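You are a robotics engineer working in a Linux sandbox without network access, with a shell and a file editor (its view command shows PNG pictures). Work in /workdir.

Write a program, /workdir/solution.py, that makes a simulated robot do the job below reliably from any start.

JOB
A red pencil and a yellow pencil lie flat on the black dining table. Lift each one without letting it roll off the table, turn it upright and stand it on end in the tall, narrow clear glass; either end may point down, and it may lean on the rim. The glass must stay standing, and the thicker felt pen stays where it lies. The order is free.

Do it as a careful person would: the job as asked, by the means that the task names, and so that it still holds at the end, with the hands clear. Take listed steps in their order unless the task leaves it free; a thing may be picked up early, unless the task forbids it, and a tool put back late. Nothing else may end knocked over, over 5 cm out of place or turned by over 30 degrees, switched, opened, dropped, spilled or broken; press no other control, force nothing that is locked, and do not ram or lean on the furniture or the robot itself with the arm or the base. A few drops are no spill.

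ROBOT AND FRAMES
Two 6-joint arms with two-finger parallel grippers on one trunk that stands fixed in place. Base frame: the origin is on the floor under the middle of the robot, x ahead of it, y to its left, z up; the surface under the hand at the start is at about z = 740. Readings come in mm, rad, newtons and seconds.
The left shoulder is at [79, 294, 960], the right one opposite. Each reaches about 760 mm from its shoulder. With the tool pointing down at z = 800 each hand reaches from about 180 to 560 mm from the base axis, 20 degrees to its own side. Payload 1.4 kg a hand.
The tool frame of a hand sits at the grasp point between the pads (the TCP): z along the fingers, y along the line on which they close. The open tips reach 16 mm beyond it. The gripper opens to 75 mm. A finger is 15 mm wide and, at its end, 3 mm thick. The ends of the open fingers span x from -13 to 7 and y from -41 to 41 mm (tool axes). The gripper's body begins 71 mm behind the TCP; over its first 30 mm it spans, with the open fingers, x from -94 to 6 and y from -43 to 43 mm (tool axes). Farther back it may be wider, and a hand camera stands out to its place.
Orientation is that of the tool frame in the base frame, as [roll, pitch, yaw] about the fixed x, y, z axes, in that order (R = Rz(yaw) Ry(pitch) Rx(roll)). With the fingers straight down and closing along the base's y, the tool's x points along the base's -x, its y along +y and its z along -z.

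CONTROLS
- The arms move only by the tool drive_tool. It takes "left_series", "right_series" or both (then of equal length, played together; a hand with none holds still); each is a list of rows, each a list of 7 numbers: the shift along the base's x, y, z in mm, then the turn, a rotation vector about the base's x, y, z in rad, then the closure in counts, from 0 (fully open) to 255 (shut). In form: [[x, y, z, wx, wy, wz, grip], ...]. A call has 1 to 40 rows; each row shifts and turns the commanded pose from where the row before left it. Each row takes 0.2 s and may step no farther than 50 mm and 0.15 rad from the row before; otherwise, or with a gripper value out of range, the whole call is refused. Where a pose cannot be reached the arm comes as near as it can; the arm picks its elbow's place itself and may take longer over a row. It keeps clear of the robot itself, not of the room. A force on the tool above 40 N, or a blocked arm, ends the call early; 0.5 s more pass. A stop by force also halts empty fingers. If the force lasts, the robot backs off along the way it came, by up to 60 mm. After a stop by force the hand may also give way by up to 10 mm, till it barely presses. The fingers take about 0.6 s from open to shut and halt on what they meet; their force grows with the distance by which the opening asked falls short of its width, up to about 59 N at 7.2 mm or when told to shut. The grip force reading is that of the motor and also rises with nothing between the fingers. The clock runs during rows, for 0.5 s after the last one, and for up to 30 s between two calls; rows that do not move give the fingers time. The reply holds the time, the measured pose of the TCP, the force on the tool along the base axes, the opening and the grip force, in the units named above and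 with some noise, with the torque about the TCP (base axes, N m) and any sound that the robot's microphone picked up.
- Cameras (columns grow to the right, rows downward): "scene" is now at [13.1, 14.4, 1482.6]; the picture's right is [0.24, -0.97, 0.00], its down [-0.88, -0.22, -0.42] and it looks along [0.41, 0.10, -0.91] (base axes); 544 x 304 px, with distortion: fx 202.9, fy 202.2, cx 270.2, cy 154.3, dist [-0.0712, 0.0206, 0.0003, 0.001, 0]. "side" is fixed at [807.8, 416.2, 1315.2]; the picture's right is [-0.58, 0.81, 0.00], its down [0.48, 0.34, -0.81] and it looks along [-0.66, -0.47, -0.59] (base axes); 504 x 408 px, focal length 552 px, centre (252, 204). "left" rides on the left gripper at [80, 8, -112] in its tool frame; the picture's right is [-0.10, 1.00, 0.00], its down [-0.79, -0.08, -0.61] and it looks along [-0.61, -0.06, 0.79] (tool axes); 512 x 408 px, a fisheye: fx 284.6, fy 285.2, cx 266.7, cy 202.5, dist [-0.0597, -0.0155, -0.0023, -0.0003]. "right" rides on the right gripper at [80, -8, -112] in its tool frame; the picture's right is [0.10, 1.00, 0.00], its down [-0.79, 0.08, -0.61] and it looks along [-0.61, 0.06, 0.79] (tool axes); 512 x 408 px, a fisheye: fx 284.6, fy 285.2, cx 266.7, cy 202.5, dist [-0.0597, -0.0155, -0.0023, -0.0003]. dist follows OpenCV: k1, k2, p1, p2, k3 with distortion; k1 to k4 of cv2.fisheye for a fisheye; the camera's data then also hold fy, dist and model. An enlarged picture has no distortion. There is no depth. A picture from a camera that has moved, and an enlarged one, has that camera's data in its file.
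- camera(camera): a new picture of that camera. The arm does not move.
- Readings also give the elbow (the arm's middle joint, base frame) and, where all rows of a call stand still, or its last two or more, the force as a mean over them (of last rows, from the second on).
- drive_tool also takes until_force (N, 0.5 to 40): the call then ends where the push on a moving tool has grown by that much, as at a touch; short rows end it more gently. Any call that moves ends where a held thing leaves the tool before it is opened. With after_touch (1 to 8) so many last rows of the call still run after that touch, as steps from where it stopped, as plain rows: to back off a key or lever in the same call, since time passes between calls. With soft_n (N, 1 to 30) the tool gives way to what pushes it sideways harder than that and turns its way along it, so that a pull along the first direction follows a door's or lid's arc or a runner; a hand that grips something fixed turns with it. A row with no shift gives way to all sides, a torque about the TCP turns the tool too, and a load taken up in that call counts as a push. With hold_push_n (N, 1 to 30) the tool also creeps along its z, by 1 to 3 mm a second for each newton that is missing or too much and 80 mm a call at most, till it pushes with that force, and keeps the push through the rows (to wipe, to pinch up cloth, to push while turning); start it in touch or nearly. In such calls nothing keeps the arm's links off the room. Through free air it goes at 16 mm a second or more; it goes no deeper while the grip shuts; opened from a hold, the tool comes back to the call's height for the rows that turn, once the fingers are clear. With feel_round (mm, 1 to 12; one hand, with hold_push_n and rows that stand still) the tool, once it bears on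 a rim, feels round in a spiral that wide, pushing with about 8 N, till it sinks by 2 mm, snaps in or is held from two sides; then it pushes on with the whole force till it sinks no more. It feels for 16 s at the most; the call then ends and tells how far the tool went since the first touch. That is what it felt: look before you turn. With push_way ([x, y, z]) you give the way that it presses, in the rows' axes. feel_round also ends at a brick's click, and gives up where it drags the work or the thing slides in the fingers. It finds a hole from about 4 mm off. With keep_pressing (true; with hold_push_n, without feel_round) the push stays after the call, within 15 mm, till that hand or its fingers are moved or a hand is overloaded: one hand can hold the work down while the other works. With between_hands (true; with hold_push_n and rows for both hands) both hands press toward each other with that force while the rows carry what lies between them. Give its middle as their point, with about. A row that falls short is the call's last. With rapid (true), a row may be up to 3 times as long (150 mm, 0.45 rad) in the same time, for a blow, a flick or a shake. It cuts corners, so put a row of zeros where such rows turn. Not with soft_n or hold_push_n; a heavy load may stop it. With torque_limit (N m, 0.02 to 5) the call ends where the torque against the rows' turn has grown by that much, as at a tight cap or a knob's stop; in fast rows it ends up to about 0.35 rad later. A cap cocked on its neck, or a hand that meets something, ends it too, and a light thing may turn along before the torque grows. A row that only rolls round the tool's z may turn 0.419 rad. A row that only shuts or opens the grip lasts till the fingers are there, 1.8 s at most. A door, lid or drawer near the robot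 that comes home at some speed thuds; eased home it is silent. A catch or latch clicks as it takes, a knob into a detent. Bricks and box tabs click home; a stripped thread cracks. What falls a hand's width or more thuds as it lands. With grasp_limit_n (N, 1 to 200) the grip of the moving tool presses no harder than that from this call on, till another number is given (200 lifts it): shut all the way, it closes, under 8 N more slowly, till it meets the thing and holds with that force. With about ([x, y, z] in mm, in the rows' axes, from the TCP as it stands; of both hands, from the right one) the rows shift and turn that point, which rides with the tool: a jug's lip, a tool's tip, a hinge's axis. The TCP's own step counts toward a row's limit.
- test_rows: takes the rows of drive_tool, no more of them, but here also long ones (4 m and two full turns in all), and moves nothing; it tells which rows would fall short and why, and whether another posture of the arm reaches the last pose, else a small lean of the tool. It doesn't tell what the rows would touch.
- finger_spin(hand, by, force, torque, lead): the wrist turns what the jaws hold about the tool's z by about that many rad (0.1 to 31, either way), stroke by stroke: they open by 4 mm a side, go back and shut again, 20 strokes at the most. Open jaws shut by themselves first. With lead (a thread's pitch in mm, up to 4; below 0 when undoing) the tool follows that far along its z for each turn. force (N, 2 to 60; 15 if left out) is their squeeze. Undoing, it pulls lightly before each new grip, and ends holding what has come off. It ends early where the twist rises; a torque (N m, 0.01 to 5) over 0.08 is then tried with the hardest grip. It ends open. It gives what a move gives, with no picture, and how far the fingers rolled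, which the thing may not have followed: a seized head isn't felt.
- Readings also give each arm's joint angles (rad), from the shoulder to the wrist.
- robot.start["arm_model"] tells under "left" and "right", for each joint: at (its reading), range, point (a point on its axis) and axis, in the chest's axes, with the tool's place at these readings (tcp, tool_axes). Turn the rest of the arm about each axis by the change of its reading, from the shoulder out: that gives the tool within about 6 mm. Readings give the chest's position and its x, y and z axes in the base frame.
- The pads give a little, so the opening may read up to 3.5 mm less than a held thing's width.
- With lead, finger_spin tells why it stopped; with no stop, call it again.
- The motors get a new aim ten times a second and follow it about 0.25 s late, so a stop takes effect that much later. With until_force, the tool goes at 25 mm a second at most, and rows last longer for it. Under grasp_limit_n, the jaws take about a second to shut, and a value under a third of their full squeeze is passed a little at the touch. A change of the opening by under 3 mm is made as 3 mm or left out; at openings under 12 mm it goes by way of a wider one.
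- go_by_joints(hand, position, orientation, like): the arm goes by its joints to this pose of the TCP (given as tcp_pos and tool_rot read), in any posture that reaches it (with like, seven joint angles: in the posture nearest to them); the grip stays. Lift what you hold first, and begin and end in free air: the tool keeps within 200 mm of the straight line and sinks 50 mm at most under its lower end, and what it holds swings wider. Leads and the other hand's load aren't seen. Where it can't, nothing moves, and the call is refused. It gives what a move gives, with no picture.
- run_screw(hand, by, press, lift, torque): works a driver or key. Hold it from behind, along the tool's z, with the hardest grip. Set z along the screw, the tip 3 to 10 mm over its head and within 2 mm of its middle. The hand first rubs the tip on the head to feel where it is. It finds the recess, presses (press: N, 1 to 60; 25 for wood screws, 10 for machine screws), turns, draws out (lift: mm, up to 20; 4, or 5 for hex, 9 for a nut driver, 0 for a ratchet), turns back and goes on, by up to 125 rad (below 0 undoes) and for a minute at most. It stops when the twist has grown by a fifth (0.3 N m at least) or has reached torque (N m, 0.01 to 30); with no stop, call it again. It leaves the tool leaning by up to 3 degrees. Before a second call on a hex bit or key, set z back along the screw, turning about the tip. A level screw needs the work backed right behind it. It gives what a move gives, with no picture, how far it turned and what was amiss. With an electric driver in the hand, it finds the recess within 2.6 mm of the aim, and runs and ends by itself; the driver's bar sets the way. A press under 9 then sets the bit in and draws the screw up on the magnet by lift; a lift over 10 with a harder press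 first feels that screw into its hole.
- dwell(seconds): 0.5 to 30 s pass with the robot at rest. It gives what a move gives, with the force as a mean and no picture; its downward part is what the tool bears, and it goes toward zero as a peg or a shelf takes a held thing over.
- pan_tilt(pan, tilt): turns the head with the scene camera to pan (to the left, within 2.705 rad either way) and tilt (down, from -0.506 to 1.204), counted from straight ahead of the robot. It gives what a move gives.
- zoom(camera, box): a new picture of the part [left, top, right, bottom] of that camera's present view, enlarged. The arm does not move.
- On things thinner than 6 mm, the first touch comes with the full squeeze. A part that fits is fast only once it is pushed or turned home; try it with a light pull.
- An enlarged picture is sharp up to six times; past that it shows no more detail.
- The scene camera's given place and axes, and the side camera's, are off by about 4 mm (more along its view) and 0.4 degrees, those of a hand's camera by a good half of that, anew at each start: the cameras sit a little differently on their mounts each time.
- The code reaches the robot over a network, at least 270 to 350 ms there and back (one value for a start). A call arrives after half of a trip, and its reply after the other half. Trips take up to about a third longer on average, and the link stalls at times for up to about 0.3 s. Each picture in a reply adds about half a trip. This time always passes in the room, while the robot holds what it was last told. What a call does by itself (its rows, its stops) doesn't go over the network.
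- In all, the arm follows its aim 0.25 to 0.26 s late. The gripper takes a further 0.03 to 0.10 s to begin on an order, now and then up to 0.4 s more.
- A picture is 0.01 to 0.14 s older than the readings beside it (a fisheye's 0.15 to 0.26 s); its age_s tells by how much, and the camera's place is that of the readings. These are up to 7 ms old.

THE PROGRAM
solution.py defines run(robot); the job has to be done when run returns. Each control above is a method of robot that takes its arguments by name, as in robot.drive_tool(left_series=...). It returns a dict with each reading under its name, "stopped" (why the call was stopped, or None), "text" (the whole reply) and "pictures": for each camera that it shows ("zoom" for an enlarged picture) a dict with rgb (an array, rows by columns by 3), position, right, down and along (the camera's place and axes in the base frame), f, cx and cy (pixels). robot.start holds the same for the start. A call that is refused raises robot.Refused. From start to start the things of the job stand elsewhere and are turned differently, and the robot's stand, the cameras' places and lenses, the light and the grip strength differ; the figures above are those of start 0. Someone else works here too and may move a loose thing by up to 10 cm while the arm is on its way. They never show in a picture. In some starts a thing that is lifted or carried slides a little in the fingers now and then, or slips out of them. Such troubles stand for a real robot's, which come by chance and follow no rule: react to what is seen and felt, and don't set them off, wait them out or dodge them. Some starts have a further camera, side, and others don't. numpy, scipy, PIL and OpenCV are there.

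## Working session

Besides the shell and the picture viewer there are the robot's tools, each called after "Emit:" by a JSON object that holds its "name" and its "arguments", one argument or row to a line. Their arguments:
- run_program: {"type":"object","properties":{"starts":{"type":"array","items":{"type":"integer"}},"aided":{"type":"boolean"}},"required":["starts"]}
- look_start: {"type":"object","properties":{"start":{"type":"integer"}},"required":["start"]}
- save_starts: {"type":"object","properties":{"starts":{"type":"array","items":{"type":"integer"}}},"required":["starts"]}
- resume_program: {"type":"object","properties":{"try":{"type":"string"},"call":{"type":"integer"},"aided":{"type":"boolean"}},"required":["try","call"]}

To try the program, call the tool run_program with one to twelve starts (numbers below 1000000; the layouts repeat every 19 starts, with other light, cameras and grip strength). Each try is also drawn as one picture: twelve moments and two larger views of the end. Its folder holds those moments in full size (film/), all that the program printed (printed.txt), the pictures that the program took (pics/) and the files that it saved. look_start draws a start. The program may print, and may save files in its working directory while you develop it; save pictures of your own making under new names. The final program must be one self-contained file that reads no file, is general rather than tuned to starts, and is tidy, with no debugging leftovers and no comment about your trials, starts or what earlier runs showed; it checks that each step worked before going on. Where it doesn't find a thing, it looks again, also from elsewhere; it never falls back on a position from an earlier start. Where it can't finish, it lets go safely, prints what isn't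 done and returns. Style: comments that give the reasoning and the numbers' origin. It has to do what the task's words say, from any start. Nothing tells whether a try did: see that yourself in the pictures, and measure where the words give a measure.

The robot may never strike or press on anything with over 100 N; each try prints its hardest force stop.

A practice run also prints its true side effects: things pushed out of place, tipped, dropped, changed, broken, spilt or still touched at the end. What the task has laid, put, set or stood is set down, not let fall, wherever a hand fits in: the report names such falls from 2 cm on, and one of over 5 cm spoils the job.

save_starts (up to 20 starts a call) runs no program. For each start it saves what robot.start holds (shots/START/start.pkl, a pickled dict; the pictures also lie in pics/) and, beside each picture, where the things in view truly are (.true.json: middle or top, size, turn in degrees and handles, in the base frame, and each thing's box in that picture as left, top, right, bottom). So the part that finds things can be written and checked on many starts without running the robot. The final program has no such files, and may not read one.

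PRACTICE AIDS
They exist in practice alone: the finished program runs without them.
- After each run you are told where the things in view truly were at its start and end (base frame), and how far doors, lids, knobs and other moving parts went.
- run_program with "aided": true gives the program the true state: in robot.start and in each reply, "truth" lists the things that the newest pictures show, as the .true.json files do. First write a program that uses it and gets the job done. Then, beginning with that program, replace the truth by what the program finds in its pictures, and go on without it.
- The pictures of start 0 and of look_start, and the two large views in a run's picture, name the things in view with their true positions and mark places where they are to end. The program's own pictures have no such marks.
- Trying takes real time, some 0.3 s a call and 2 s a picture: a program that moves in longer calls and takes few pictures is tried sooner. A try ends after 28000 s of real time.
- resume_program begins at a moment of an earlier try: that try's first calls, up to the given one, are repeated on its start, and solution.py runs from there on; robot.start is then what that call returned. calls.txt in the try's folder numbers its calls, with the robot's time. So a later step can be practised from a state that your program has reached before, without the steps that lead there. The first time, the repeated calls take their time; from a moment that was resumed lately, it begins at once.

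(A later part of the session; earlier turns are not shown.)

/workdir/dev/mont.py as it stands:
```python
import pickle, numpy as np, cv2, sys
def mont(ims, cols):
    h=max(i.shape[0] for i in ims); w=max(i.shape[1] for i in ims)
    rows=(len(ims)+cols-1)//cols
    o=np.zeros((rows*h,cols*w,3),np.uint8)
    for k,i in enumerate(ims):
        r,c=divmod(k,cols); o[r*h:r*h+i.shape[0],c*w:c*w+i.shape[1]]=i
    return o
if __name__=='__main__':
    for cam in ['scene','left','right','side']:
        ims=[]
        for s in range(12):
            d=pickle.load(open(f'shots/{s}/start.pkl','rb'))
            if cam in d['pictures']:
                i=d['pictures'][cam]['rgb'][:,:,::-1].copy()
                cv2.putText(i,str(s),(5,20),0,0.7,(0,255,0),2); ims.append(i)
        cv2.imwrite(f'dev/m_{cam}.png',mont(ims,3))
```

View /workdir/dev/t.png

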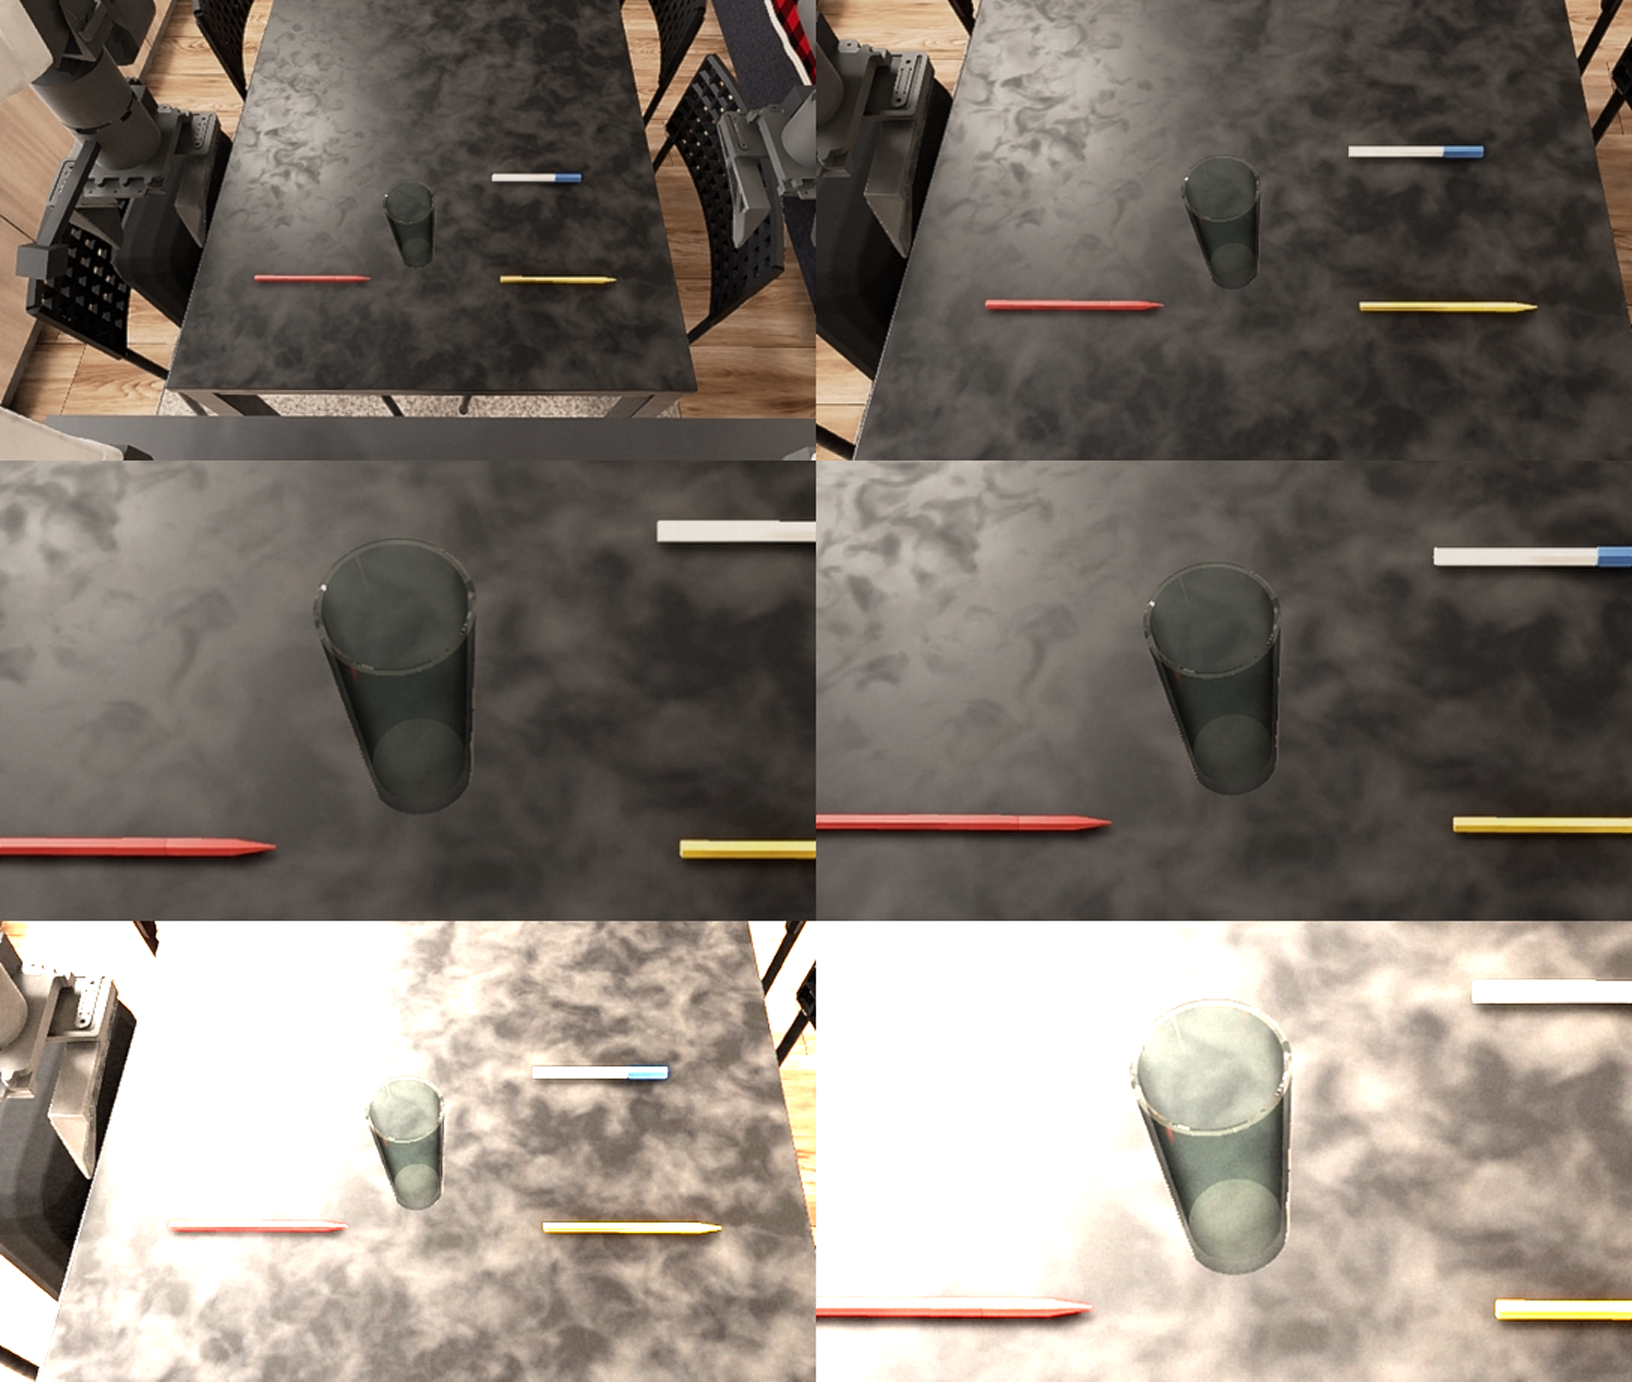

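```bash
cd /workdir; cat > dev/kin.py <<'E'
import numpy as np, pickle
from scipy.spatial.transform import Rotation as Rot
class Arm:
    def __init__(s, start, hand):
        m=start['arm_model'][hand]
        C=np.array(start['chest axes']).T; c=np.array(start['chest position'])
        s.at=np.array(m['at']); s.rng=np.array(m['range'])
        s.pt=np.array(m['point'])@C.T+c; s.ax=np.array(m['axis'])@C.T
        s.p0=C@np.array(m['tcp'])+c; s.R0=C@np.array(m['tool_axes']).T
        s.live=[i for i in range(7) if s.rng[i,1]>s.rng[i,0]]
    def fk(s,q):
        R=np.eye(3);t=np.zeros(3);P=[];A=[]
        for i in s.live:
            a=s.ax[i]/np.linalg.norm(s.ax[i]);p=s.pt[i]
            P.append(R@p+t);A.append(R@a)
            K=np.array([[0,-a[2],a[1]],[a[2],0,-a[0]],[-a[1],a[0],0]]);d=q[i]-s.at[i]
            Ri=np.eye(3)+np.sin(d)*K+(1-np.cos(d))*K@K
            t=t+R@(p-Ri@p);R=R@Ri
        return R@s.p0+t,R@s.R0,np.array(P),np.array(A)
    def ik(s,p,R,q0,it=60):
        q=np.array(q0,float)
        for _ in range(it):
            pc,Rc,P,A=s.fk(q)
            e=np.r_[(p-pc)/200,Rot.from_matrix(R@Rc.T).as_rotvec()]
            if np.linalg.norm(e)<1e-4: break
            J=np.vstack([np.cross(A,pc-P).T/200,A.T])
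            dq=np.linalg.solve(J.T@J+1e-3*np.eye(6),J.T@e)
            dq*=min(1,0.4/np.abs(dq).max())
            q[s.live]+=dq
            q=np.clip(q,s.rng[:,0],s.rng[:,1])
        return q,np.linalg.norm(e)
    def margin(s,q):
        return np.minimum(q-s.rng[:,0],s.rng[:,1]-q)[s.live]
def tool_R(d,h,alpha,side=1):
    # d: pencil direction (grip->far end); h: unit perpendicular to d, toward which the tool points
    z=np.cos(alpha)*d+np.sin(alpha)*h
    x=side*(np.sin(alpha)*d-np.cos(alpha)*h)
    return np.c_[x,np.cross(z,x),z]
E
cat > dev/t1.py <<'E'
import sys; sys.path.insert(0,'dev')
from kin import *
np.set_printoptions(precision=2,suppress=True,linewidth=200)
st=pickle.load(open('shots/0/start.pkl','rb'))
L=Arm(st,'left');Rr=Arm(st,'right')
for s in (1,3,8):
    d=pickle.load(open(f'shots/{s}/start.pkl','rb'))
    for a,h in((L,'left'),(Rr,'right')):
        p,R,P,A=a.fk(np.array(d[h+'_joint angles'])); print(p,d[h+'_tcp_pos'])
p,R,P,A=L.fk(L.at); print((P-p)@R, A@R)
dn=np.array([0,0,-1.])
print('pick')
for a,name,pts in((L,'L',[(370,280,-1),(470,180,-1),(470,280,-1),(370,180,-1),(370,50,1),(470,150,1)]),(Rr,'R',[(370,-180,1),(470,-280,1),(370,-280,1),(470,-180,1),(370,-60,-1),(470,-60,-1),(470,-160,-1),(370,-160,-1)])):
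  for x,y,sg in pts:
    for al in (90,70,60):
        R=tool_R(np.array([0,sg,0.]),dn,np.radians(al))
        q,e=a.ik(np.array([x,y,756.]),R,a.at); print(name,x,y,sg,al,q[a.live],'%.3f'%e,'%.2f'%a.margin(q).min())
print('insert')
for a,name in((L,'L'),):
  for x,y in[(410,73),(410,-30),(567,72),(540,-30)]:
    for al in (90,70,60):
      for az in (0,-30,-45,-60,-75,-90,-110):
        h=np.array([np.cos(np.radians(az)),np.sin(np.radians(az)),0])
        R=tool_R(dn,h,np.radians(al))
        o=''
        for z in (890,1050):
            q,e=a.ik(np.array([x,y,z]),R,np.array([0.5,0.5,0,1,-0.5,1.57,0])); o+=f"{q[a.live]} {e:.3f} {a.margin(q).min():.2f} | "
        print(name,x,y,al,az,o)
E
python3 dev/t1.py
```

```text
[368.47 144.71 942.15] [368.4, 144.9, 941.8]
[ 304.87 -136.26  976.53] [304.4, -136.0, 976.2]
[276.19 443.98 998.34] [276.4, 443.9, 998.1]
[ 346.58 -230.92  996.02] [346.4, -230.6, 996.0]
[ 251.09  105.11 1014.29] [251.3, 105.2, 1014.3]
[ 260.29  -81.44 1011.92] [260.5, -81.6, 1011.8]
[[ 279.93   97.95   21.72]
 [ 260.74   92.24  -19.17]
 [ 194.86   73.53 -274.11]
 [ -44.15    0.32 -240.3 ]
 [ -81.78  -11.53 -166.27]
 [ -44.      0.01 -131.  ]] [[ 0.   -0.    1.  ]
 [-0.29  0.96  0.01]
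 [-0.29  0.96  0.01]
 [-0.29  0.96  0.01]
 [-0.96 -0.29  0.  ]
 [ 0.    0.   -1.  ]]
pick
L 370 280 -1 90 [-0.08  0.51  2.17  0.45  1.57  1.49] 0.000 0.57
L 370 280 -1 70 [-0.25  0.63  2.11  0.49  1.23  1.31] 0.000 0.75
L 370 280 -1 60 [-0.32  0.72  2.05  0.55  1.08  1.21] 0.000 0.85
L 470 180 -1 90 [0.18 0.81 1.62 0.71 1.57 1.75] 0.000 0.31
L 470 180 -1 70 [0.05 0.85 1.67 0.6  1.22 1.63] 0.000 0.43
L 470 180 -1 60 [-0.    0.9   1.67  0.58  1.05  1.57] 0.000 0.49
L 470 280 -1 90 [-0.06  0.79  1.66  0.7   1.57  1.51] 0.000 0.55
L 470 280 -1 70 [-0.19  0.88  1.59  0.73  1.23  1.37] 0.000 0.69
L 470 280 -1 60 [-0.24  0.96  1.53  0.78  1.06  1.29] 0.000 0.75
L 370 180 -1 90 [0.24 0.53 2.14 0.47 1.57 1.81] 0.000 0.25
L 370 180 -1 70 [0.07 0.59 2.19 0.33 1.22 1.65] 0.000 0.41
L 370 180 -1 60 [-0.    0.66  2.19  0.3   1.05  1.57] 0.000 0.49
L 370 50 1 90 [ 0.76  0.84  1.55  0.74  1.57 -0.81] 0.000 0.79
L 370 50 1 70 [ 0.84  1.12  1.13  1.16  1.8  -0.7 ] 0.000 0.38
L 370 50 1 60 [ 0.88  1.31  0.83  1.42  1.9  -0.63] 0.000 0.12
L 470 150 1 90 [ 0.44  0.93  1.38  0.83  1.57 -1.13] 0.000 0.70
L 470 150 1 70 [ 0.54  1.15  1.06  1.12  1.87 -1.  ] 0.000 0.42
L 470 150 1 60 [ 0.58  1.31  0.83  1.32  2.   -0.92] 0.000 0.22
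R 370 -180 1 90 [0.24 0.53 2.14 0.47 1.57 1.81] 0.000 0.25
R 370 -180 1 70 [0.07 0.59 2.19 0.33 1.22 1.65] 0.000 0.41
R 370 -180 1 60 [-0.    0.66  2.19  0.3   1.05  1.57] 0.000 0.49
R 470 -280 1 90 [-0.06  0.79  1.65  0.7   1.57  1.51] 0.000 0.55
R 470 -280 1 70 [-0.19  0.89  1.59  0.73  1.23  1.37] 0.000 0.69
R 470 -280 1 60 [-0.24  0.96  1.53  0.79  1.06  1.29] 0.000 0.75
R 370 -280 1 90 [-0.08  0.51  2.17  0.45  1.57  1.49] 0.000 0.57
R 370 -280 1 70 [-0.25  0.63  2.11  0.49  1.23  1.31] 0.000 0.75
R 370 -280 1 60 [-0.32  0.72  2.05  0.55  1.08  1.21] 0.000 0.85
R 470 -180 1 90 [0.18 0.81 1.62 0.71 1.57 1.75] 0.000 0.31
R 470 -180 1 70 [0.05 0.85 1.67 0.6  1.22 1.63] 0.000 0.43
R 470 -180 1 60 [-0.    0.9   1.67  0.58  1.05  1.57] 0.000 0.49
R 370 -60 -1 90 [ 0.74  0.82  1.6   0.72  1.57 -0.83] 0.000 0.81
R 370 -60 -1 70 [ 0.83  1.08  1.2   1.12  1.8  -0.71] 0.000 0.42
R 370 -60 -1 60 [ 0.86  1.26  0.93  1.36  1.9  -0.64] 0.000 0.17
R 470 -60 -1 90 [ 0.61  1.13  0.99  1.02  1.57 -0.97] 0.000 0.52
R 470 -60 -1 70 [ 0.69  1.45  0.43  1.45  1.84 -0.85] 0.175 0.09
R 470 -60 -1 60 [ 0.72  1.6   0.22  1.54  1.96 -0.8 ] 0.155 0.00
R 470 -160 -1 90 [ 0.42  0.92  1.41  0.82  1.57 -1.15] 0.000 0.72
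R 470 -160 -1 70 [ 0.53  1.12  1.12  1.08  1.87 -1.02] 0.000 0.45
R 470 -160 -1 60 [ 0.57  1.27  0.9   1.27  2.01 -0.94] 0.000 0.27
R 370 -160 -1 90 [ 0.54  0.64  1.93  0.57  1.57 -1.04] 0.000 0.97
R 370 -160 -1 70 [ 0.66  0.84  1.69  0.83  1.85 -0.89] 0.000 0.71
R 370 -160 -1 60 [ 0.7   0.97  1.54  0.99  1.96 -0.8 ] 0.000 0.55
insert
L 410 73 90 0 [ 0.89  0.58  2.59 -1.54  2.46  0.  ] 0.086 0.00 | [ 0.89 -0.07  2.42 -0.78  2.46  0.  ] 0.000 0.63 | 
L 410 73 90 -30 [ 0.61  0.53  2.78 -1.54  1.66  0.  ] 0.319 0.00 | [ 0.61 -0.24  2.56 -0.75  1.66  0.  ] 0.000 0.49 | 
L 410 73 90 -45 [ 0.44  0.54  2.75 -1.54  1.23 -0.  ] 0.279 0.00 | [ 0.44 -0.22  2.54 -0.75  1.23  0.  ] 0.000 0.51 | 
L 410 73 90 -60 [ 0.3   0.57  2.65 -1.54  0.83 -0.  ] 0.147 0.00 | [ 0.3  -0.12  2.47 -0.77  0.83 -0.  ] 0.000 0.59 | 
L 410 73 90 -75 [ 0.21  0.61  2.5  -1.53  0.48 -0.  ] 0.000 0.00 | [ 0.21  0.01  2.34 -0.78  0.48 -0.  ] 0.000 0.44 | 
L 410 73 90 -90 [ 0.17  0.67  2.32 -1.42  0.17  0.  ] 0.000 0.12 | [ 0.17  0.16  2.17 -0.77  0.17 -0.  ] 0.000 0.14 | 
L 410 73 90 -110 [ 0.19  2.06  0.03 -1.54  0.03  2.06] 1.265 0.00 | [ 0.19  2.06  0.03 -1.54  0.03  2.06] 1.658 0.00 | 
L 410 73 70 0 [ 0.83  0.23  2.45 -0.62  2.33  0.36] 0.000 0.60 | [ 0.83 -0.1   2.07  0.1   2.33  0.36] 0.000 0.77 | 
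L 410 73 70 -30 [ 0.6   0.16  2.61 -0.85  1.64  0.03] 0.000 0.44 | [ 0.6  -0.24  2.22 -0.06  1.64  0.03] 0.000 0.84 | 
L 410 73 70 -45 [ 0.47  0.17  2.59 -0.83  1.28 -0.11] 0.000 0.46 | [ 0.47 -0.22  2.2  -0.05  1.28 -0.11] 0.000 0.85 | 
L 410 73 70 -60 [ 0.36  0.21  2.5  -0.7   0.93 -0.27] 0.000 0.55 | [ 0.36 -0.14  2.12  0.03  0.93 -0.27] 0.000 0.90 | 
L 410 73 70 -75 [ 0.28  0.28  2.35 -0.44  0.64 -0.52] 0.000 0.60 | [ 0.28 -0.02  1.96  0.24  0.64 -0.52] 0.000 0.60 | 
L 410 73 70 -90 [ 0.24  0.39  2.08  0.09  0.42 -0.95] 0.000 0.39 | [ 0.24  0.18  1.67  0.71  0.42 -0.95] 0.000 0.39 | 
L 410 73 70 -110 [ 0.23  0.74  1.46  1.25  0.37 -1.9 ] 0.000 0.16 | [ 0.23  0.69  0.86  1.54  0.37 -1.89] 0.480 0.00 | 
L 410 73 60 0 [ 0.78  0.19  2.31 -0.25  2.23  0.46] 0.000 0.74 | [ 0.78 -0.03  1.86  0.42  2.23  0.46] 0.000 0.88 | 
L 410 73 60 -30 [ 0.6   0.11  2.46 -0.48  1.63  0.04] 0.000 0.59 | [ 0.6  -0.15  2.02  0.23  1.63  0.04] 0.000 1.04 | 
L 410 73 60 -45 [ 0.49  0.12  2.44 -0.45  1.32 -0.15] 0.000 0.61 | [ 0.49 -0.14  2.    0.25  1.32 -0.15] 0.000 1.06 | 
L 410 73 60 -60 [ 0.4   0.16  2.36 -0.33  1.02 -0.36] 0.000 0.69 | [ 0.4  -0.07  1.92  0.35  1.02 -0.36] 0.000 0.98 | 
L 410 73 60 -75 [ 0.33  0.24  2.21 -0.08  0.77 -0.64] 0.000 0.73 | [ 0.33  0.05  1.76  0.56  0.77 -0.64] 0.000 0.73 | 
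L 410 73 60 -90 [ 0.29  0.37  1.98  0.33  0.59 -1.03] 0.000 0.56 | [ 0.29  0.23  1.5   0.95  0.59 -1.03] 0.000 0.56 | 
L 410 73 60 -110 [ 0.28  0.65  1.51  1.1   0.53 -1.71] 0.000 0.35 | [ 0.28  0.63  0.88  1.54  0.53 -1.71] 0.304 0.00 | 
L 410 -30 90 0 [ 1.06  0.71  2.21 -1.35  2.63  0.  ] 0.000 0.18 | [ 1.06  0.24  2.08 -0.75  2.63  0.  ] 0.000 0.47 | 
L 410 -30 90 -30 [ 0.88  0.62  2.46 -1.51  1.92  0.  ] 0.000 0.02 | [ 0.88  0.04  2.31 -0.78  1.92  0.  ] 0.000 0.75 | 
L 410 -30 90 -45 [ 0.74  0.61  2.49 -1.53  1.53  0.  ] 0.000 0.00 | [ 0.74  0.02  2.33 -0.78  1.53  0.  ] 0.000 0.72 | 
L 410 -30 90 -60 [ 0.61  0.62  2.45 -1.5   1.13 -0.  ] 0.000 0.03 | [ 0.61  0.06  2.29 -0.78  1.13 -0.  ] 0.000 0.76 | 
L 410 -30 90 -75 [ 0.5   0.66  2.34 -1.43  0.77 -0.  ] 0.000 0.11 | [ 0.5   0.15  2.19 -0.77  0.77 -0.  ] 0.000 0.73 | 
L 410 -30 90 -90 [ 0.44  0.73  2.17 -1.33  0.44 -0.  ] 0.000 0.21 | [ 0.44  0.27  2.04 -0.74  0.44 -0.  ] 0.000 0.40 | 
L 410 -30 90 -110 [ 0.4   0.84  1.9  -1.17  0.05  0.  ] 0.000 0.02 | [ 0.4   0.46  1.77 -0.66  0.05  0.  ] 0.000 0.02 | 
L 410 -30 70 0 [ 1.01  0.47  2.06 -0.36  2.49  0.5 ] 0.000 0.62 | [1.01 0.22 1.7  0.25 2.49 0.5 ] 0.000 0.62 | 
L 410 -30 70 -30 [ 0.85  0.36  2.32 -0.74  1.88  0.12] 0.000 0.74 | [ 0.85  0.03  1.97 -0.07  1.88  0.12] 0.000 1.08 | 
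L 410 -30 70 -45 [ 0.74  0.35  2.34 -0.77  1.53 -0.01] 0.000 0.71 | [ 0.74  0.01  2.   -0.09  1.53 -0.01] 0.000 1.05 | 
L 410 -30 70 -60 [ 0.64  0.37  2.3  -0.72  1.19 -0.15] 0.000 0.75 | [ 0.64  0.04  1.96 -0.06  1.19 -0.15] 0.000 1.10 | 
L 410 -30 70 -75 [ 0.55  0.41  2.2  -0.57  0.87 -0.31] 0.000 0.84 | [ 0.55  0.13  1.85  0.06  0.87 -0.31] 0.000 0.84 | 
L 410 -30 70 -90 [ 0.49  0.49  2.01 -0.27  0.6  -0.56] 0.000 0.56 | [ 0.49  0.26  1.64  0.33  0.6  -0.56] 0.000 0.56 | 
L 410 -30 70 -110 [ 0.46  0.71  1.52  0.62  0.37 -1.26] 0.000 0.33 | [ 0.46  0.63  1.01  1.21  0.37 -1.26] 0.000 0.32 | 
L 410 -30 60 0 [ 0.97  0.45  1.92 -0.    2.36  0.63] 0.000 0.74 | [0.97 0.3  1.47 0.6  2.36 0.63] 0.000 0.74 | 
L 410 -30 60 -30 [ 0.83  0.33  2.17 -0.38  1.84  0.16] 0.000 0.88 | [0.83 0.11 1.76 0.25 1.84 0.16] 0.000 1.27 | 
L 410 -30 60 -45 [ 0.75  0.32  2.2  -0.42  1.54 -0.02] 0.000 0.86 | [ 0.75  0.09  1.78  0.23  1.54 -0.02] 0.000 1.27 | 
L 410 -30 60 -60 [ 0.66  0.34  2.16 -0.36  1.24 -0.2 ] 0.000 0.90 | [ 0.66  0.12  1.74  0.27  1.24 -0.2 ] 0.000 1.20 | 
L 410 -30 60 -75 [ 0.59  0.39  2.05 -0.21  0.96 -0.41] 0.000 0.93 | [ 0.59  0.2   1.62  0.4   0.96 -0.41] 0.000 0.93 | 
L 410 -30 60 -90 [ 0.54  0.48  1.87  0.07  0.73 -0.7 ] 0.000 0.70 | [ 0.54  0.33  1.41  0.67  0.73 -0.7 ] 0.000 0.70 | 
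L 410 -30 60 -110 [ 0.5   0.69  1.44  0.75  0.54 -1.27] 0.000 0.51 | [ 0.5   0.69  0.8   1.39  0.54 -1.27] 0.000 0.14 | 
L 567 72 90 0 [ 0.59  0.77  2.06 -1.26  2.16  0.  ] 0.000 0.27 | [ 0.59  0.35  1.93 -0.71  2.16  0.  ] 0.000 0.83 | 
L 567 72 90 -30 [ 0.38  0.73  2.15 -1.32  1.43  0.  ] 0.000 0.22 | [ 0.38  0.29  2.02 -0.73  1.43  0.  ] 0.000 0.80 | 
L 567 72 90 -45 [ 0.28  0.76  2.09 -1.28  1.06 -0.  ] 0.000 0.26 | [ 0.28  0.33  1.95 -0.72  1.06 -0.  ] 0.000 0.82 | 
L 567 72 90 -60 [ 0.2   0.82  1.95 -1.2   0.72 -0.  ] 0.000 0.34 | [ 0.2   0.43  1.82 -0.68  0.72 -0.  ] 0.000 0.68 | 
L 567 72 90 -75 [ 0.14  0.91  1.75 -1.09  0.41 -0.  ] 0.000 0.37 | [ 0.14  0.56  1.62 -0.61  0.41 -0.  ] 0.000 0.37 | 
L 567 72 90 -90 [ 0.12  1.02  1.5  -0.95  0.12  0.  ] 0.000 0.09 | [ 0.12  0.71  1.36 -0.5   0.12  0.  ] 0.000 0.09 | 
L 567 72 90 -110 [ 0.14  1.68  0.43 -1.54  0.03  1.84] 0.700 0.00 | [ 0.14  1.57  0.04 -1.52  0.03  2.02] 0.728 0.00 | 
L 567 72 70 0 [ 0.56  0.6   1.9  -0.53  2.09  0.21] 0.000 1.01 | [0.56 0.36 1.57 0.05 2.09 0.21] 0.000 1.02 | 
L 567 72 70 -30 [ 0.39  0.56  1.99 -0.63  1.44 -0.05] 0.000 0.91 | [ 0.39  0.3   1.67 -0.04  1.44 -0.05] 0.000 1.38 | 
L 567 72 70 -45 [ 0.31  0.59  1.93 -0.56  1.12 -0.18] 0.000 0.98 | [ 0.31  0.34  1.6   0.02  1.12 -0.18] 0.000 1.09 | 
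L 567 72 70 -60 [ 0.24  0.65  1.79 -0.38  0.82 -0.34] 0.000 0.79 | [ 0.24  0.44  1.44  0.18  0.82 -0.34] 0.000 0.79 | 
L 567 72 70 -75 [ 0.19  0.75  1.55 -0.04  0.57 -0.61] 0.000 0.53 | [ 0.19  0.61  1.13  0.53  0.57 -0.61] 0.000 0.53 | 
L 567 72 70 -90 [ 0.17  0.96  1.07  0.68  0.39 -1.11] 0.000 0.35 | [ 0.17  1.17  0.03  1.48  0.39 -1.08] 0.061 0.00 | 
L 567 72 70 -110 [ 0.17  1.28  0.43  1.42  0.38 -1.95] 0.460 0.11 | [ 0.17  1.16  0.08  1.54  0.36 -1.87] 0.590 0.00 | 
L 567 72 60 0 [ 0.53  0.59  1.74 -0.17  2.03  0.29] 0.000 1.08 | [0.53 0.45 1.31 0.41 2.03 0.29] 0.000 1.08 | 
L 567 72 60 -30 [ 0.39  0.55  1.83 -0.28  1.46 -0.06] 0.000 1.22 | [ 0.39  0.38  1.41  0.3   1.46 -0.06] 0.000 1.23 | 
L 567 72 60 -45 [ 0.33  0.58  1.77 -0.21  1.18 -0.24] 0.000 1.14 | [ 0.33  0.43  1.34  0.38  1.18 -0.24] 0.000 1.14 | 
L 567 72 60 -60 [ 0.27  0.65  1.63 -0.02  0.92 -0.46] 0.000 0.88 | [ 0.27  0.53  1.15  0.56  0.92 -0.46] 0.000 0.88 | 
L 567 72 60 -75 [ 0.23  0.76  1.38  0.32  0.7  -0.75] 0.000 0.67 | [ 0.23  0.75  0.75  0.95  0.7  -0.75] 0.000 0.58 | 
L 567 72 60 -90 [ 0.21  1.    0.9   0.9   0.56 -1.17] 0.000 0.52 | [ 0.21  0.93  0.45  1.35  0.56 -1.15] 0.123 0.19 | 
L 567 72 60 -110 [ 0.21  1.43  0.03  1.54  0.54 -1.8 ] 0.267 0.00 | [ 0.21  0.89  0.56  1.36  0.52 -1.7 ] 0.491 0.18 | 
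L 540 -30 90 0 [ 0.81  0.87  1.83 -1.13  2.38  0.  ] 0.000 0.41 | [ 0.81  0.51  1.7  -0.63  2.38  0.  ] 0.000 0.72 | 
L 540 -30 90 -30 [ 0.63  0.79  2.03 -1.24  1.68  0.  ] 0.000 0.29 | [ 0.63  0.37  1.89 -0.7   1.68  0.  ] 0.000 0.84 | 
L 540 -30 90 -45 [ 0.53  0.79  2.01 -1.23  1.32  0.  ] 0.000 0.30 | [ 0.53  0.39  1.88 -0.69  1.32  0.  ] 0.000 0.84 | 
L 540 -30 90 -60 [ 0.44  0.83  1.92 -1.18  0.96 -0.  ] 0.000 0.36 | [ 0.44  0.45  1.79 -0.67  0.96 -0.  ] 0.000 0.87 | 
L 540 -30 90 -75 [ 0.37  0.9   1.75 -1.09  0.63 -0.  ] 0.000 0.45 | [ 0.37  0.55  1.62 -0.61  0.63 -0.  ] 0.000 0.60 | 
L 540 -30 90 -90 [ 0.33  1.01  1.52 -0.96  0.33 -0.  ] 0.000 0.29 | [ 0.33  0.7   1.38 -0.51  0.33 -0.  ] 0.000 0.29 | 
L 540 -30 90 -110 [ 0.32  1.75  0.24 -1.54  0.03  1.13] 0.072 0.00 | [ 0.32  1.44  0.24 -1.31  0.03  1.19] 0.069 0.00 | 
L 540 -30 70 0 [ 0.77  0.72  1.66 -0.34  2.29  0.32] 0.000 0.82 | [0.77 0.54 1.3  0.21 2.29 0.32] 0.000 0.82 | 
L 540 -30 70 -30 [ 0.63  0.63  1.86 -0.57  1.67  0.04] 0.000 0.96 | [ 0.63  0.4   1.53 -0.01  1.67  0.04] 0.000 1.44 | 
L 540 -30 70 -45 [ 0.54  0.64  1.84 -0.56  1.34 -0.08] 0.000 0.98 | [ 0.54  0.41  1.52  0.01  1.34 -0.08] 0.000 1.31 | 
L 540 -30 70 -60 [ 0.47  0.68  1.75 -0.45  1.03 -0.22] 0.000 1.00 | [ 0.47  0.47  1.41  0.1   1.03 -0.22] 0.000 1.00 | 
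L 540 -30 70 -75 [ 0.41  0.76  1.58 -0.24  0.75 -0.4 ] 0.000 0.71 | [ 0.41  0.59  1.19  0.31  0.75 -0.4 ] 0.000 0.71 | 
L 540 -30 70 -90 [ 0.37  0.89  1.26  0.2   0.51 -0.72] 0.000 0.47 | [ 0.37  0.86  0.67  0.82  0.51 -0.72] 0.000 0.47 | 
L 540 -30 70 -110 [ 0.36  1.23  0.55  1.23  0.35 -1.45] 0.133 0.31 | [ 0.36  0.94  0.58  1.3   0.34 -1.3 ] 0.276 0.24 | 
L 540 -30 60 0 [0.74 0.73 1.48 0.02 2.2  0.43] 0.000 0.91 | [0.74 0.66 0.96 0.62 2.2  0.43] 0.000 0.91 | 
L 540 -30 60 -30 [ 0.62  0.64  1.69 -0.23  1.66  0.05] 0.000 1.31 | [0.62 0.49 1.25 0.35 1.66 0.05] 0.000 1.19 | 
L 540 -30 60 -45 [ 0.55  0.64  1.67 -0.21  1.37 -0.12] 0.000 1.33 | [ 0.55  0.51  1.23  0.37  1.37 -0.12] 0.000 1.17 | 
L 540 -30 60 -60 [ 0.49  0.69  1.58 -0.1   1.1  -0.3 ] 0.000 1.06 | [ 0.49  0.58  1.11  0.48  1.1  -0.3 ] 0.000 1.05 | 
L 540 -30 60 -75 [ 0.44  0.77  1.39  0.13  0.85 -0.53] 0.000 0.81 | [ 0.44  0.73  0.82  0.75  0.85 -0.53] 0.000 0.78 | 
L 540 -30 60 -90 [ 0.41  0.94  1.05  0.55  0.65 -0.86] 0.000 0.62 | [ 0.41  1.09  0.13  1.3   0.65 -0.84] 0.101 0.10 | 
L 540 -30 60 -110 [ 0.39  1.25  0.43  1.34  0.53 -1.45] 0.157 0.20 | [ 0.39  0.97  0.43  1.36  0.52 -1.4 ] 0.323 0.17 | 
```

```bash
cd /workdir; cat > dev/lib0.py <<'E'
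import numpy as np, cv2, pickle, time
from scipy.spatial.transform import Rotation as Rot
np.set_printoptions(precision=2,suppress=True,linewidth=200)
def proj(p, X):
    d=np.asarray(X,float)-p['position']
    x,y,z=d@p['right'],d@p['down'],d@p['along']
    if p.get('model')=='fisheye':
        r=np.hypot(x,y); t=np.arctan2(r,z); k=p['dist']
        s=t*(1+k[0]*t**2+k[1]*t**4+k[2]*t**6+k[3]*t**8)/np.maximum(r,1e-9); x,y=x*s,y*s
    else:
        x=x/z;y=y/z
        if p.get('model')=='radial':
            k=p['dist']; r2=x*x+y*y; s=1+k[0]*r2+k[1]*r2*r2
            x,y=x*s,y*s
    return np.stack([p['cx']+p['f']*x,p['cy']+p.get('fy',p['f'])*y],-1)
def tool_R(d,h,alpha,side=1):
    d=np.array(d,float);h=np.array(h,float)
    z=np.cos(alpha)*d+np.sin(alpha)*h
    x=side*(np.sin(alpha)*d-np.cos(alpha)*h)
    return np.c_[x,np.cross(z,x),z]
class B:
    def __init__(s,robot):
        s.r=robot; s.last=robot.start
        s.cmd={h:s.pose(h) for h in('left','right')}; s.grip={'left':0,'right':0}; s.log=[]
        s.full={c:p for c,p in robot.start['pictures'].items()}
    def pose(s,h):
        return np.array(s.last[h+'_tcp_pos']),Rot.from_euler('xyz',s.last[h+'_tool_rot']).as_matrix()
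    def move(s,h,p,R=None,grip=None,step=30,still=1,**kw):
        p0,R0=s.cmd[h]; R=R0 if R is None else R; p=np.array(p,float)
        if grip is not None: s.grip[h]=grip
        w=Rot.from_matrix(R@R0.T).as_rotvec()
        n=int(max(1,np.ceil(np.linalg.norm(p-p0)/step),np.ceil(np.linalg.norm(w)/0.12)))
        rows=[[*map(float,(p-p0)/n),*map(float,w/n),s.grip[h]]]*n+[[0]*6+[s.grip[h]]]*still
        s.last=s.r.drive_tool(**{h+'_series':rows},**kw); s.cmd[h]=(p,R)
        pm,Rm=s.pose(h)
        print('move',h,p,'err',pm-p,np.degrees(Rot.from_matrix(Rm@R.T).as_rotvec()),s.last['stopped'],'F',s.last[h+'_wrist_force'],'w',s.last[h+'_gripper_width'],s.last[h+'_finger_force'],'t',s.last['t'])
        return s.last
    def cam(s,c,tag=''):
        r=s.r.camera(camera=c); p=r['pictures'][c]; s.full[c]=p; s.log.append((tag,c,p,{k:v for k,v in s.last.items() if k!='pictures'},r.get('truth'))); return p
    def zoom(s,c,X,z,tag=''):
        p=s.full[c]; u,v=proj(p,X); H,W=p['rgb'].shape[:2]; w,h=W/z,H/z
        u=np.clip(u,w/2,W-w/2);v=np.clip(v,h/2,H-h/2)
        r=s.r.zoom(camera=c,box=[int(u-w/2),int(v-h/2),int(u+w/2),int(v+h/2)]); p=r['pictures']['zoom']
        s.log.append((tag,c+'z',p,{k:v for k,v in s.last.items() if k!='pictures'},r.get('truth'))); return p
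    def save(s): pickle.dump(s.log,open('log.pkl','wb'))
E
cat dev/lib0.py > solution.py; cat >> solution.py <<'E'
def run(robot):
    b=B(robot)
    b.move('right',[300,-300,1000])
    b.last=robot.pan_tilt(pan=0.0,tilt=1.0); b.cam('scene')
    side=np.array(robot.start['pictures']['side']['position']); sc=b.full['scene']['position']
    P=np.array([420,100,1000.])
    b.move('left',P-[50,-100,0])
    # tool y toward the scene camera
    y=(sc-P)/np.linalg.norm(sc-P)
    z=np.array([0,-1,0.]); z=z-y*(z@y); z/=np.linalg.norm(z)
    R=tool_R([0,0,-1],[0.707,-0.707,0],np.radians(65))
    b.move('left',P,R,grip=200)
    def shots(tag):
        p,R=b.pose('left')
        b.zoom('scene',p-R[:,2]*90,2.5,tag); b.zoom('scene',p-R[:,2]*20,6,tag); b.zoom('side',p-R[:,2]*90,1.2,tag); b.zoom('side',p-R[:,2]*20,4,tag); b.cam('left',tag)
    shots('ins')
    b.move('left',[420,180,920],tool_R([0,-1,0],[0,0,-1],np.radians(65)),grip=120)
    shots('pick')
    P=np.array([400,150,950.]); y=(side-P); y[2]=0; y/=np.linalg.norm(y)
    x=np.cross(y,[0,0,-1.])
    if x[0]>0: x=-x
    R=tool_R(x,[0,0,-1],np.radians(90))
    b.move('left',P,R,grip=255)
    shots('sidey')
    # right hand looks at the left hand from the side
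    b.move('left',[480,100,950],tool_R([-1,0,0],[0,0,-1],np.radians(90)),grip=255)
    b.move('right',[330,-200,1050],tool_R([0,0,-1],[0.5,0.866,0],np.radians(50)))
    b.cam('right','r'); b.zoom('right',[480,100,1000],2,'r')
    b.save()
E
```

```text
(no output)
```

Emit:
{"name": "run_program", "arguments": {
  "starts": [0],
  "aided": true
}}

```text
start 0: the program ran to its end; ended at 34 s after 26 calls; force stops 0; side effects: none; picture: runs/003_start0/film.png
truly, at the start (base frame, mm): coloured pencil middle [370.0, 215.0, 744.0], turned -90.0 degrees; tall glass top [411.0, 73.0, 749.0], turned 2.0 degrees; coloured pencil middle [370.0, -125.0, 744.0], turned -90.0 degrees; tall glass middle [411.0, 73.0, 810.0], turned 2.0 degrees; felt pen middle [540.0, -105.0, 746.0], turned -90.0 degrees; backpack middle [500.0, 439.0, 622.0]
truly, at the end (base frame, mm): coloured pencil middle [370.0, 215.0, 744.0], turned -90.0 degrees; tall glass top [411.0, 73.0, 749.0], turned 2.0 degrees; coloured pencil middle [370.0, -125.0, 744.0], turned -90.0 degrees; tall glass middle [411.0, 73.0, 810.0], turned 2.0 degrees; felt pen middle [540.0, -105.0, 746.0], turned -90.0 degrees
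move right [ 300. -300. 1000.] err [-0.3 -1.6 -4.5] [-0.53  0.4  -0.17] None F [1.9, 1.0, -0.3] w 74.9 0.1 t 2.7
move left [ 370.  200. 1000.] err [-1.9 -0.4  1. ] [-0.11 -0.17  0.12] None F [-4.7, 0.8, -2.4] w 74.9 0.1 t 6.2
move left [ 420.  100. 1000.] err [ 0.3 -0.1 -1.3] [0.11 0.41 0.23] None F [3.8, -0.8, 1.3] w 16.0 0.0 t 9.6
move left [420. 180. 920.] err [-1.9 -1.5  0.9] [ 0.47 -0.45 -0.61] None F [-3.9, 0.5, -0.6] w 39.8 0.1 t 17.4
move left [400. 150. 950.] err [ 0.8 -0.5 -2.2] [-0.19  0.81  0.45] None F [4.8, -2.3, 1.1] w 0.0 45.5 t 25.1
move left [480. 100. 950.] err [-41.9  22.5   3.3] [ -0.41  -0.73 -29.2 ] None F [-7.5, 1.9, -3.1] w 0.0 44.9 t 29.2
move right [ 330. -200. 1050.] err [-1.3 -1.8 -0.7] [-0.23  0.59 -0.32] None F [1.4, 1.4, 2.3] w 74.9 0.1 t 32.6
```

```bash
cd /workdir; cat > dev/show.py <<'E'
import sys,pickle,cv2,numpy as np
sys.path.insert(0,'dev')
from mont import mont
log=pickle.load(open(sys.argv[1]+'/log.pkl','rb'))
idx=eval(sys.argv[2]) if len(sys.argv)>2 else range(len(log))
cols=int(sys.argv[3]) if len(sys.argv)>3 else 3
ims=[]
for i in idx:
    if i>=len(log): break
    e=log[i]; im=e[2]['rgb'][:,:,::-1].copy(); cv2.putText(im,f'{i} {e[0]} {e[1]}',(5,15),0,0.5,(0,255,0),1); ims.append(im)
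cv2.imwrite('dev/t.png',mont(ims,cols))
print(len(log))
E
python3 dev/show.py runs/003_start0 "range(1,19)" 4
```

```text
18
```

View /workdir/dev/t.png

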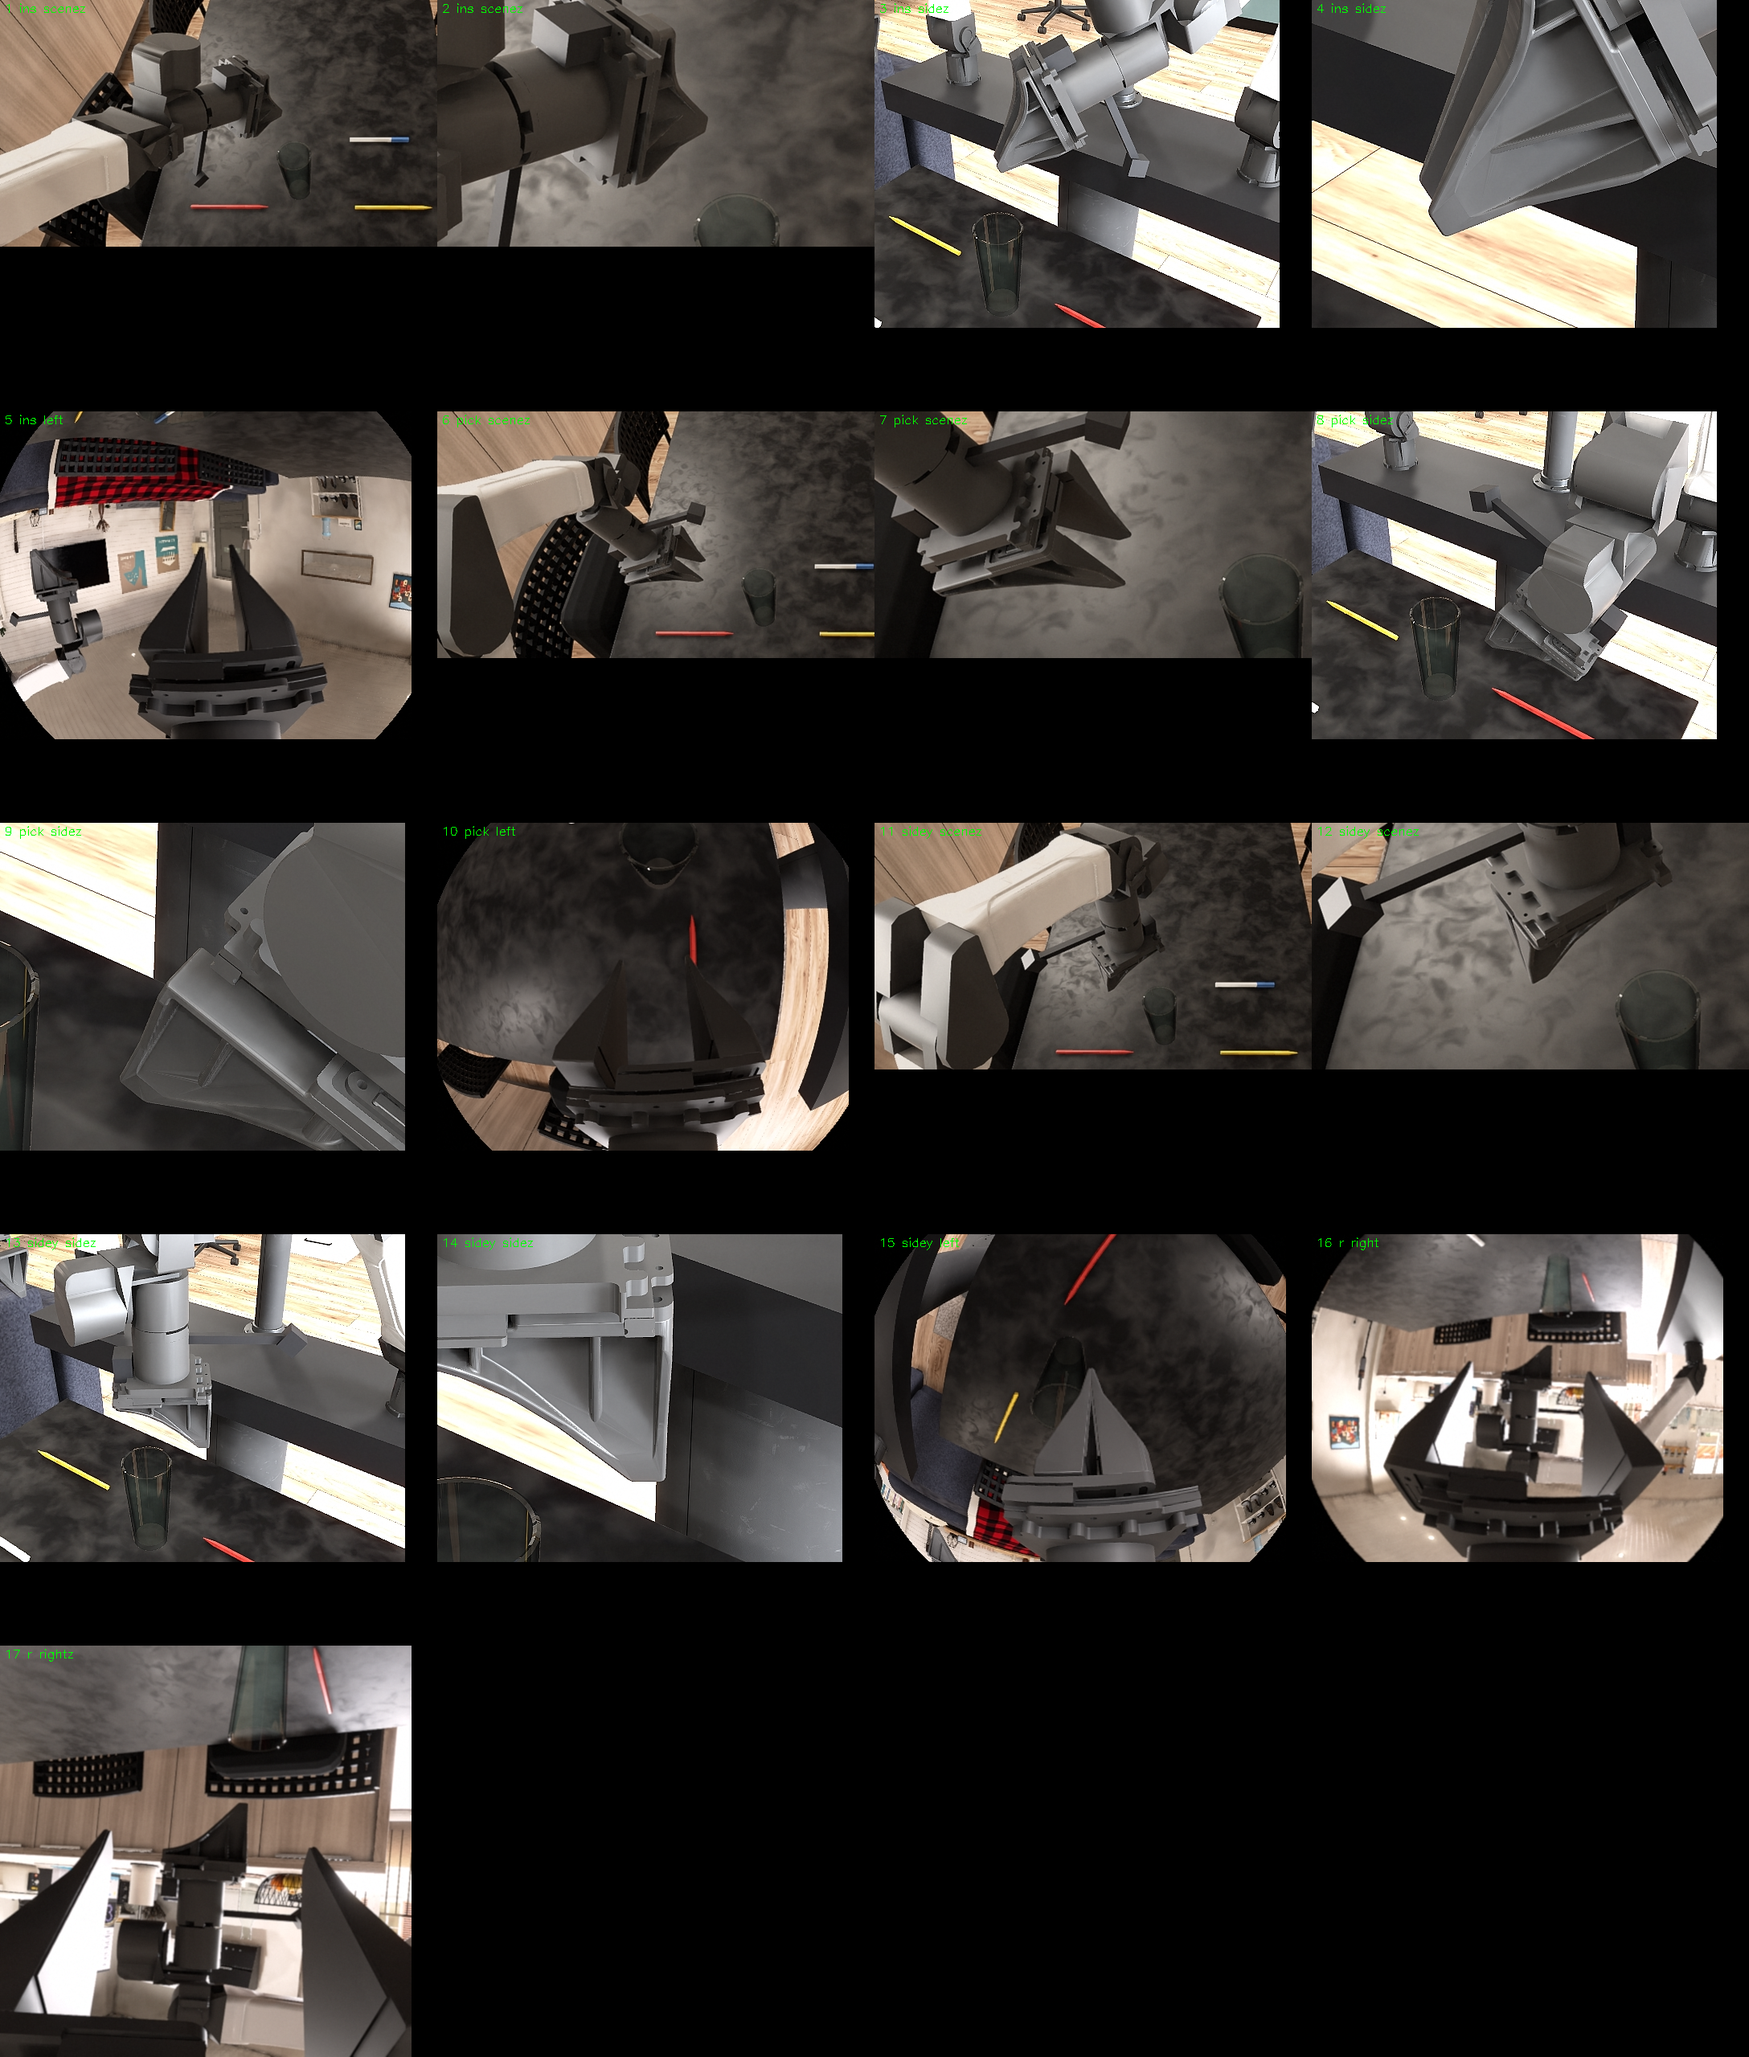

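```bash
cd /workdir; cat > dev/t2.py <<'E'
import sys; sys.path.insert(0,'dev')
from lib0 import *
from mont import mont
log=pickle.load(open('runs/003_start0/log.pkl','rb'))
ims=[]
for i in (14,4,13,3,2,7):
    tag,c,p,r,tr=log[i]
    P=np.array(r['left_tcp_pos']);R=Rot.from_euler('xyz',r['left_tool_rot']).as_matrix()
    im=cv2.resize((255*(p['rgb'][:,:,::-1]/255.)**0.6).astype(np.uint8),None,fx=1.6,fy=1.6)
    def L(a,b,col):
        u=proj(p,np.array([a,b])@R.T+P)*1.6
        cv2.line(im,tuple(u[0].astype(int)),tuple(u[1].astype(int)),col,1)
    if i!=7:
        for x in range(-100,21,20): L([x,0,-100],[x,0,16],(0,255,0) if x else (0,0,255))
        for z in list(range(-100,1,20))+[16]: L([-100,0,z],[20,0,z],(0,255,0) if z else (0,0,255))
    else:
        for y in (-20,20): L([-10,y,16],[7,y,16],(0,0,255));L([7,y,-60],[7,y,16],(0,0,255))
    L([0,0,0],[80,8,-112],(255,0,0))
    ims.append(im)
cv2.imwrite('dev/t.png',mont(ims,2))
E
python3 dev/t2.py
```

```text
(no output)
```

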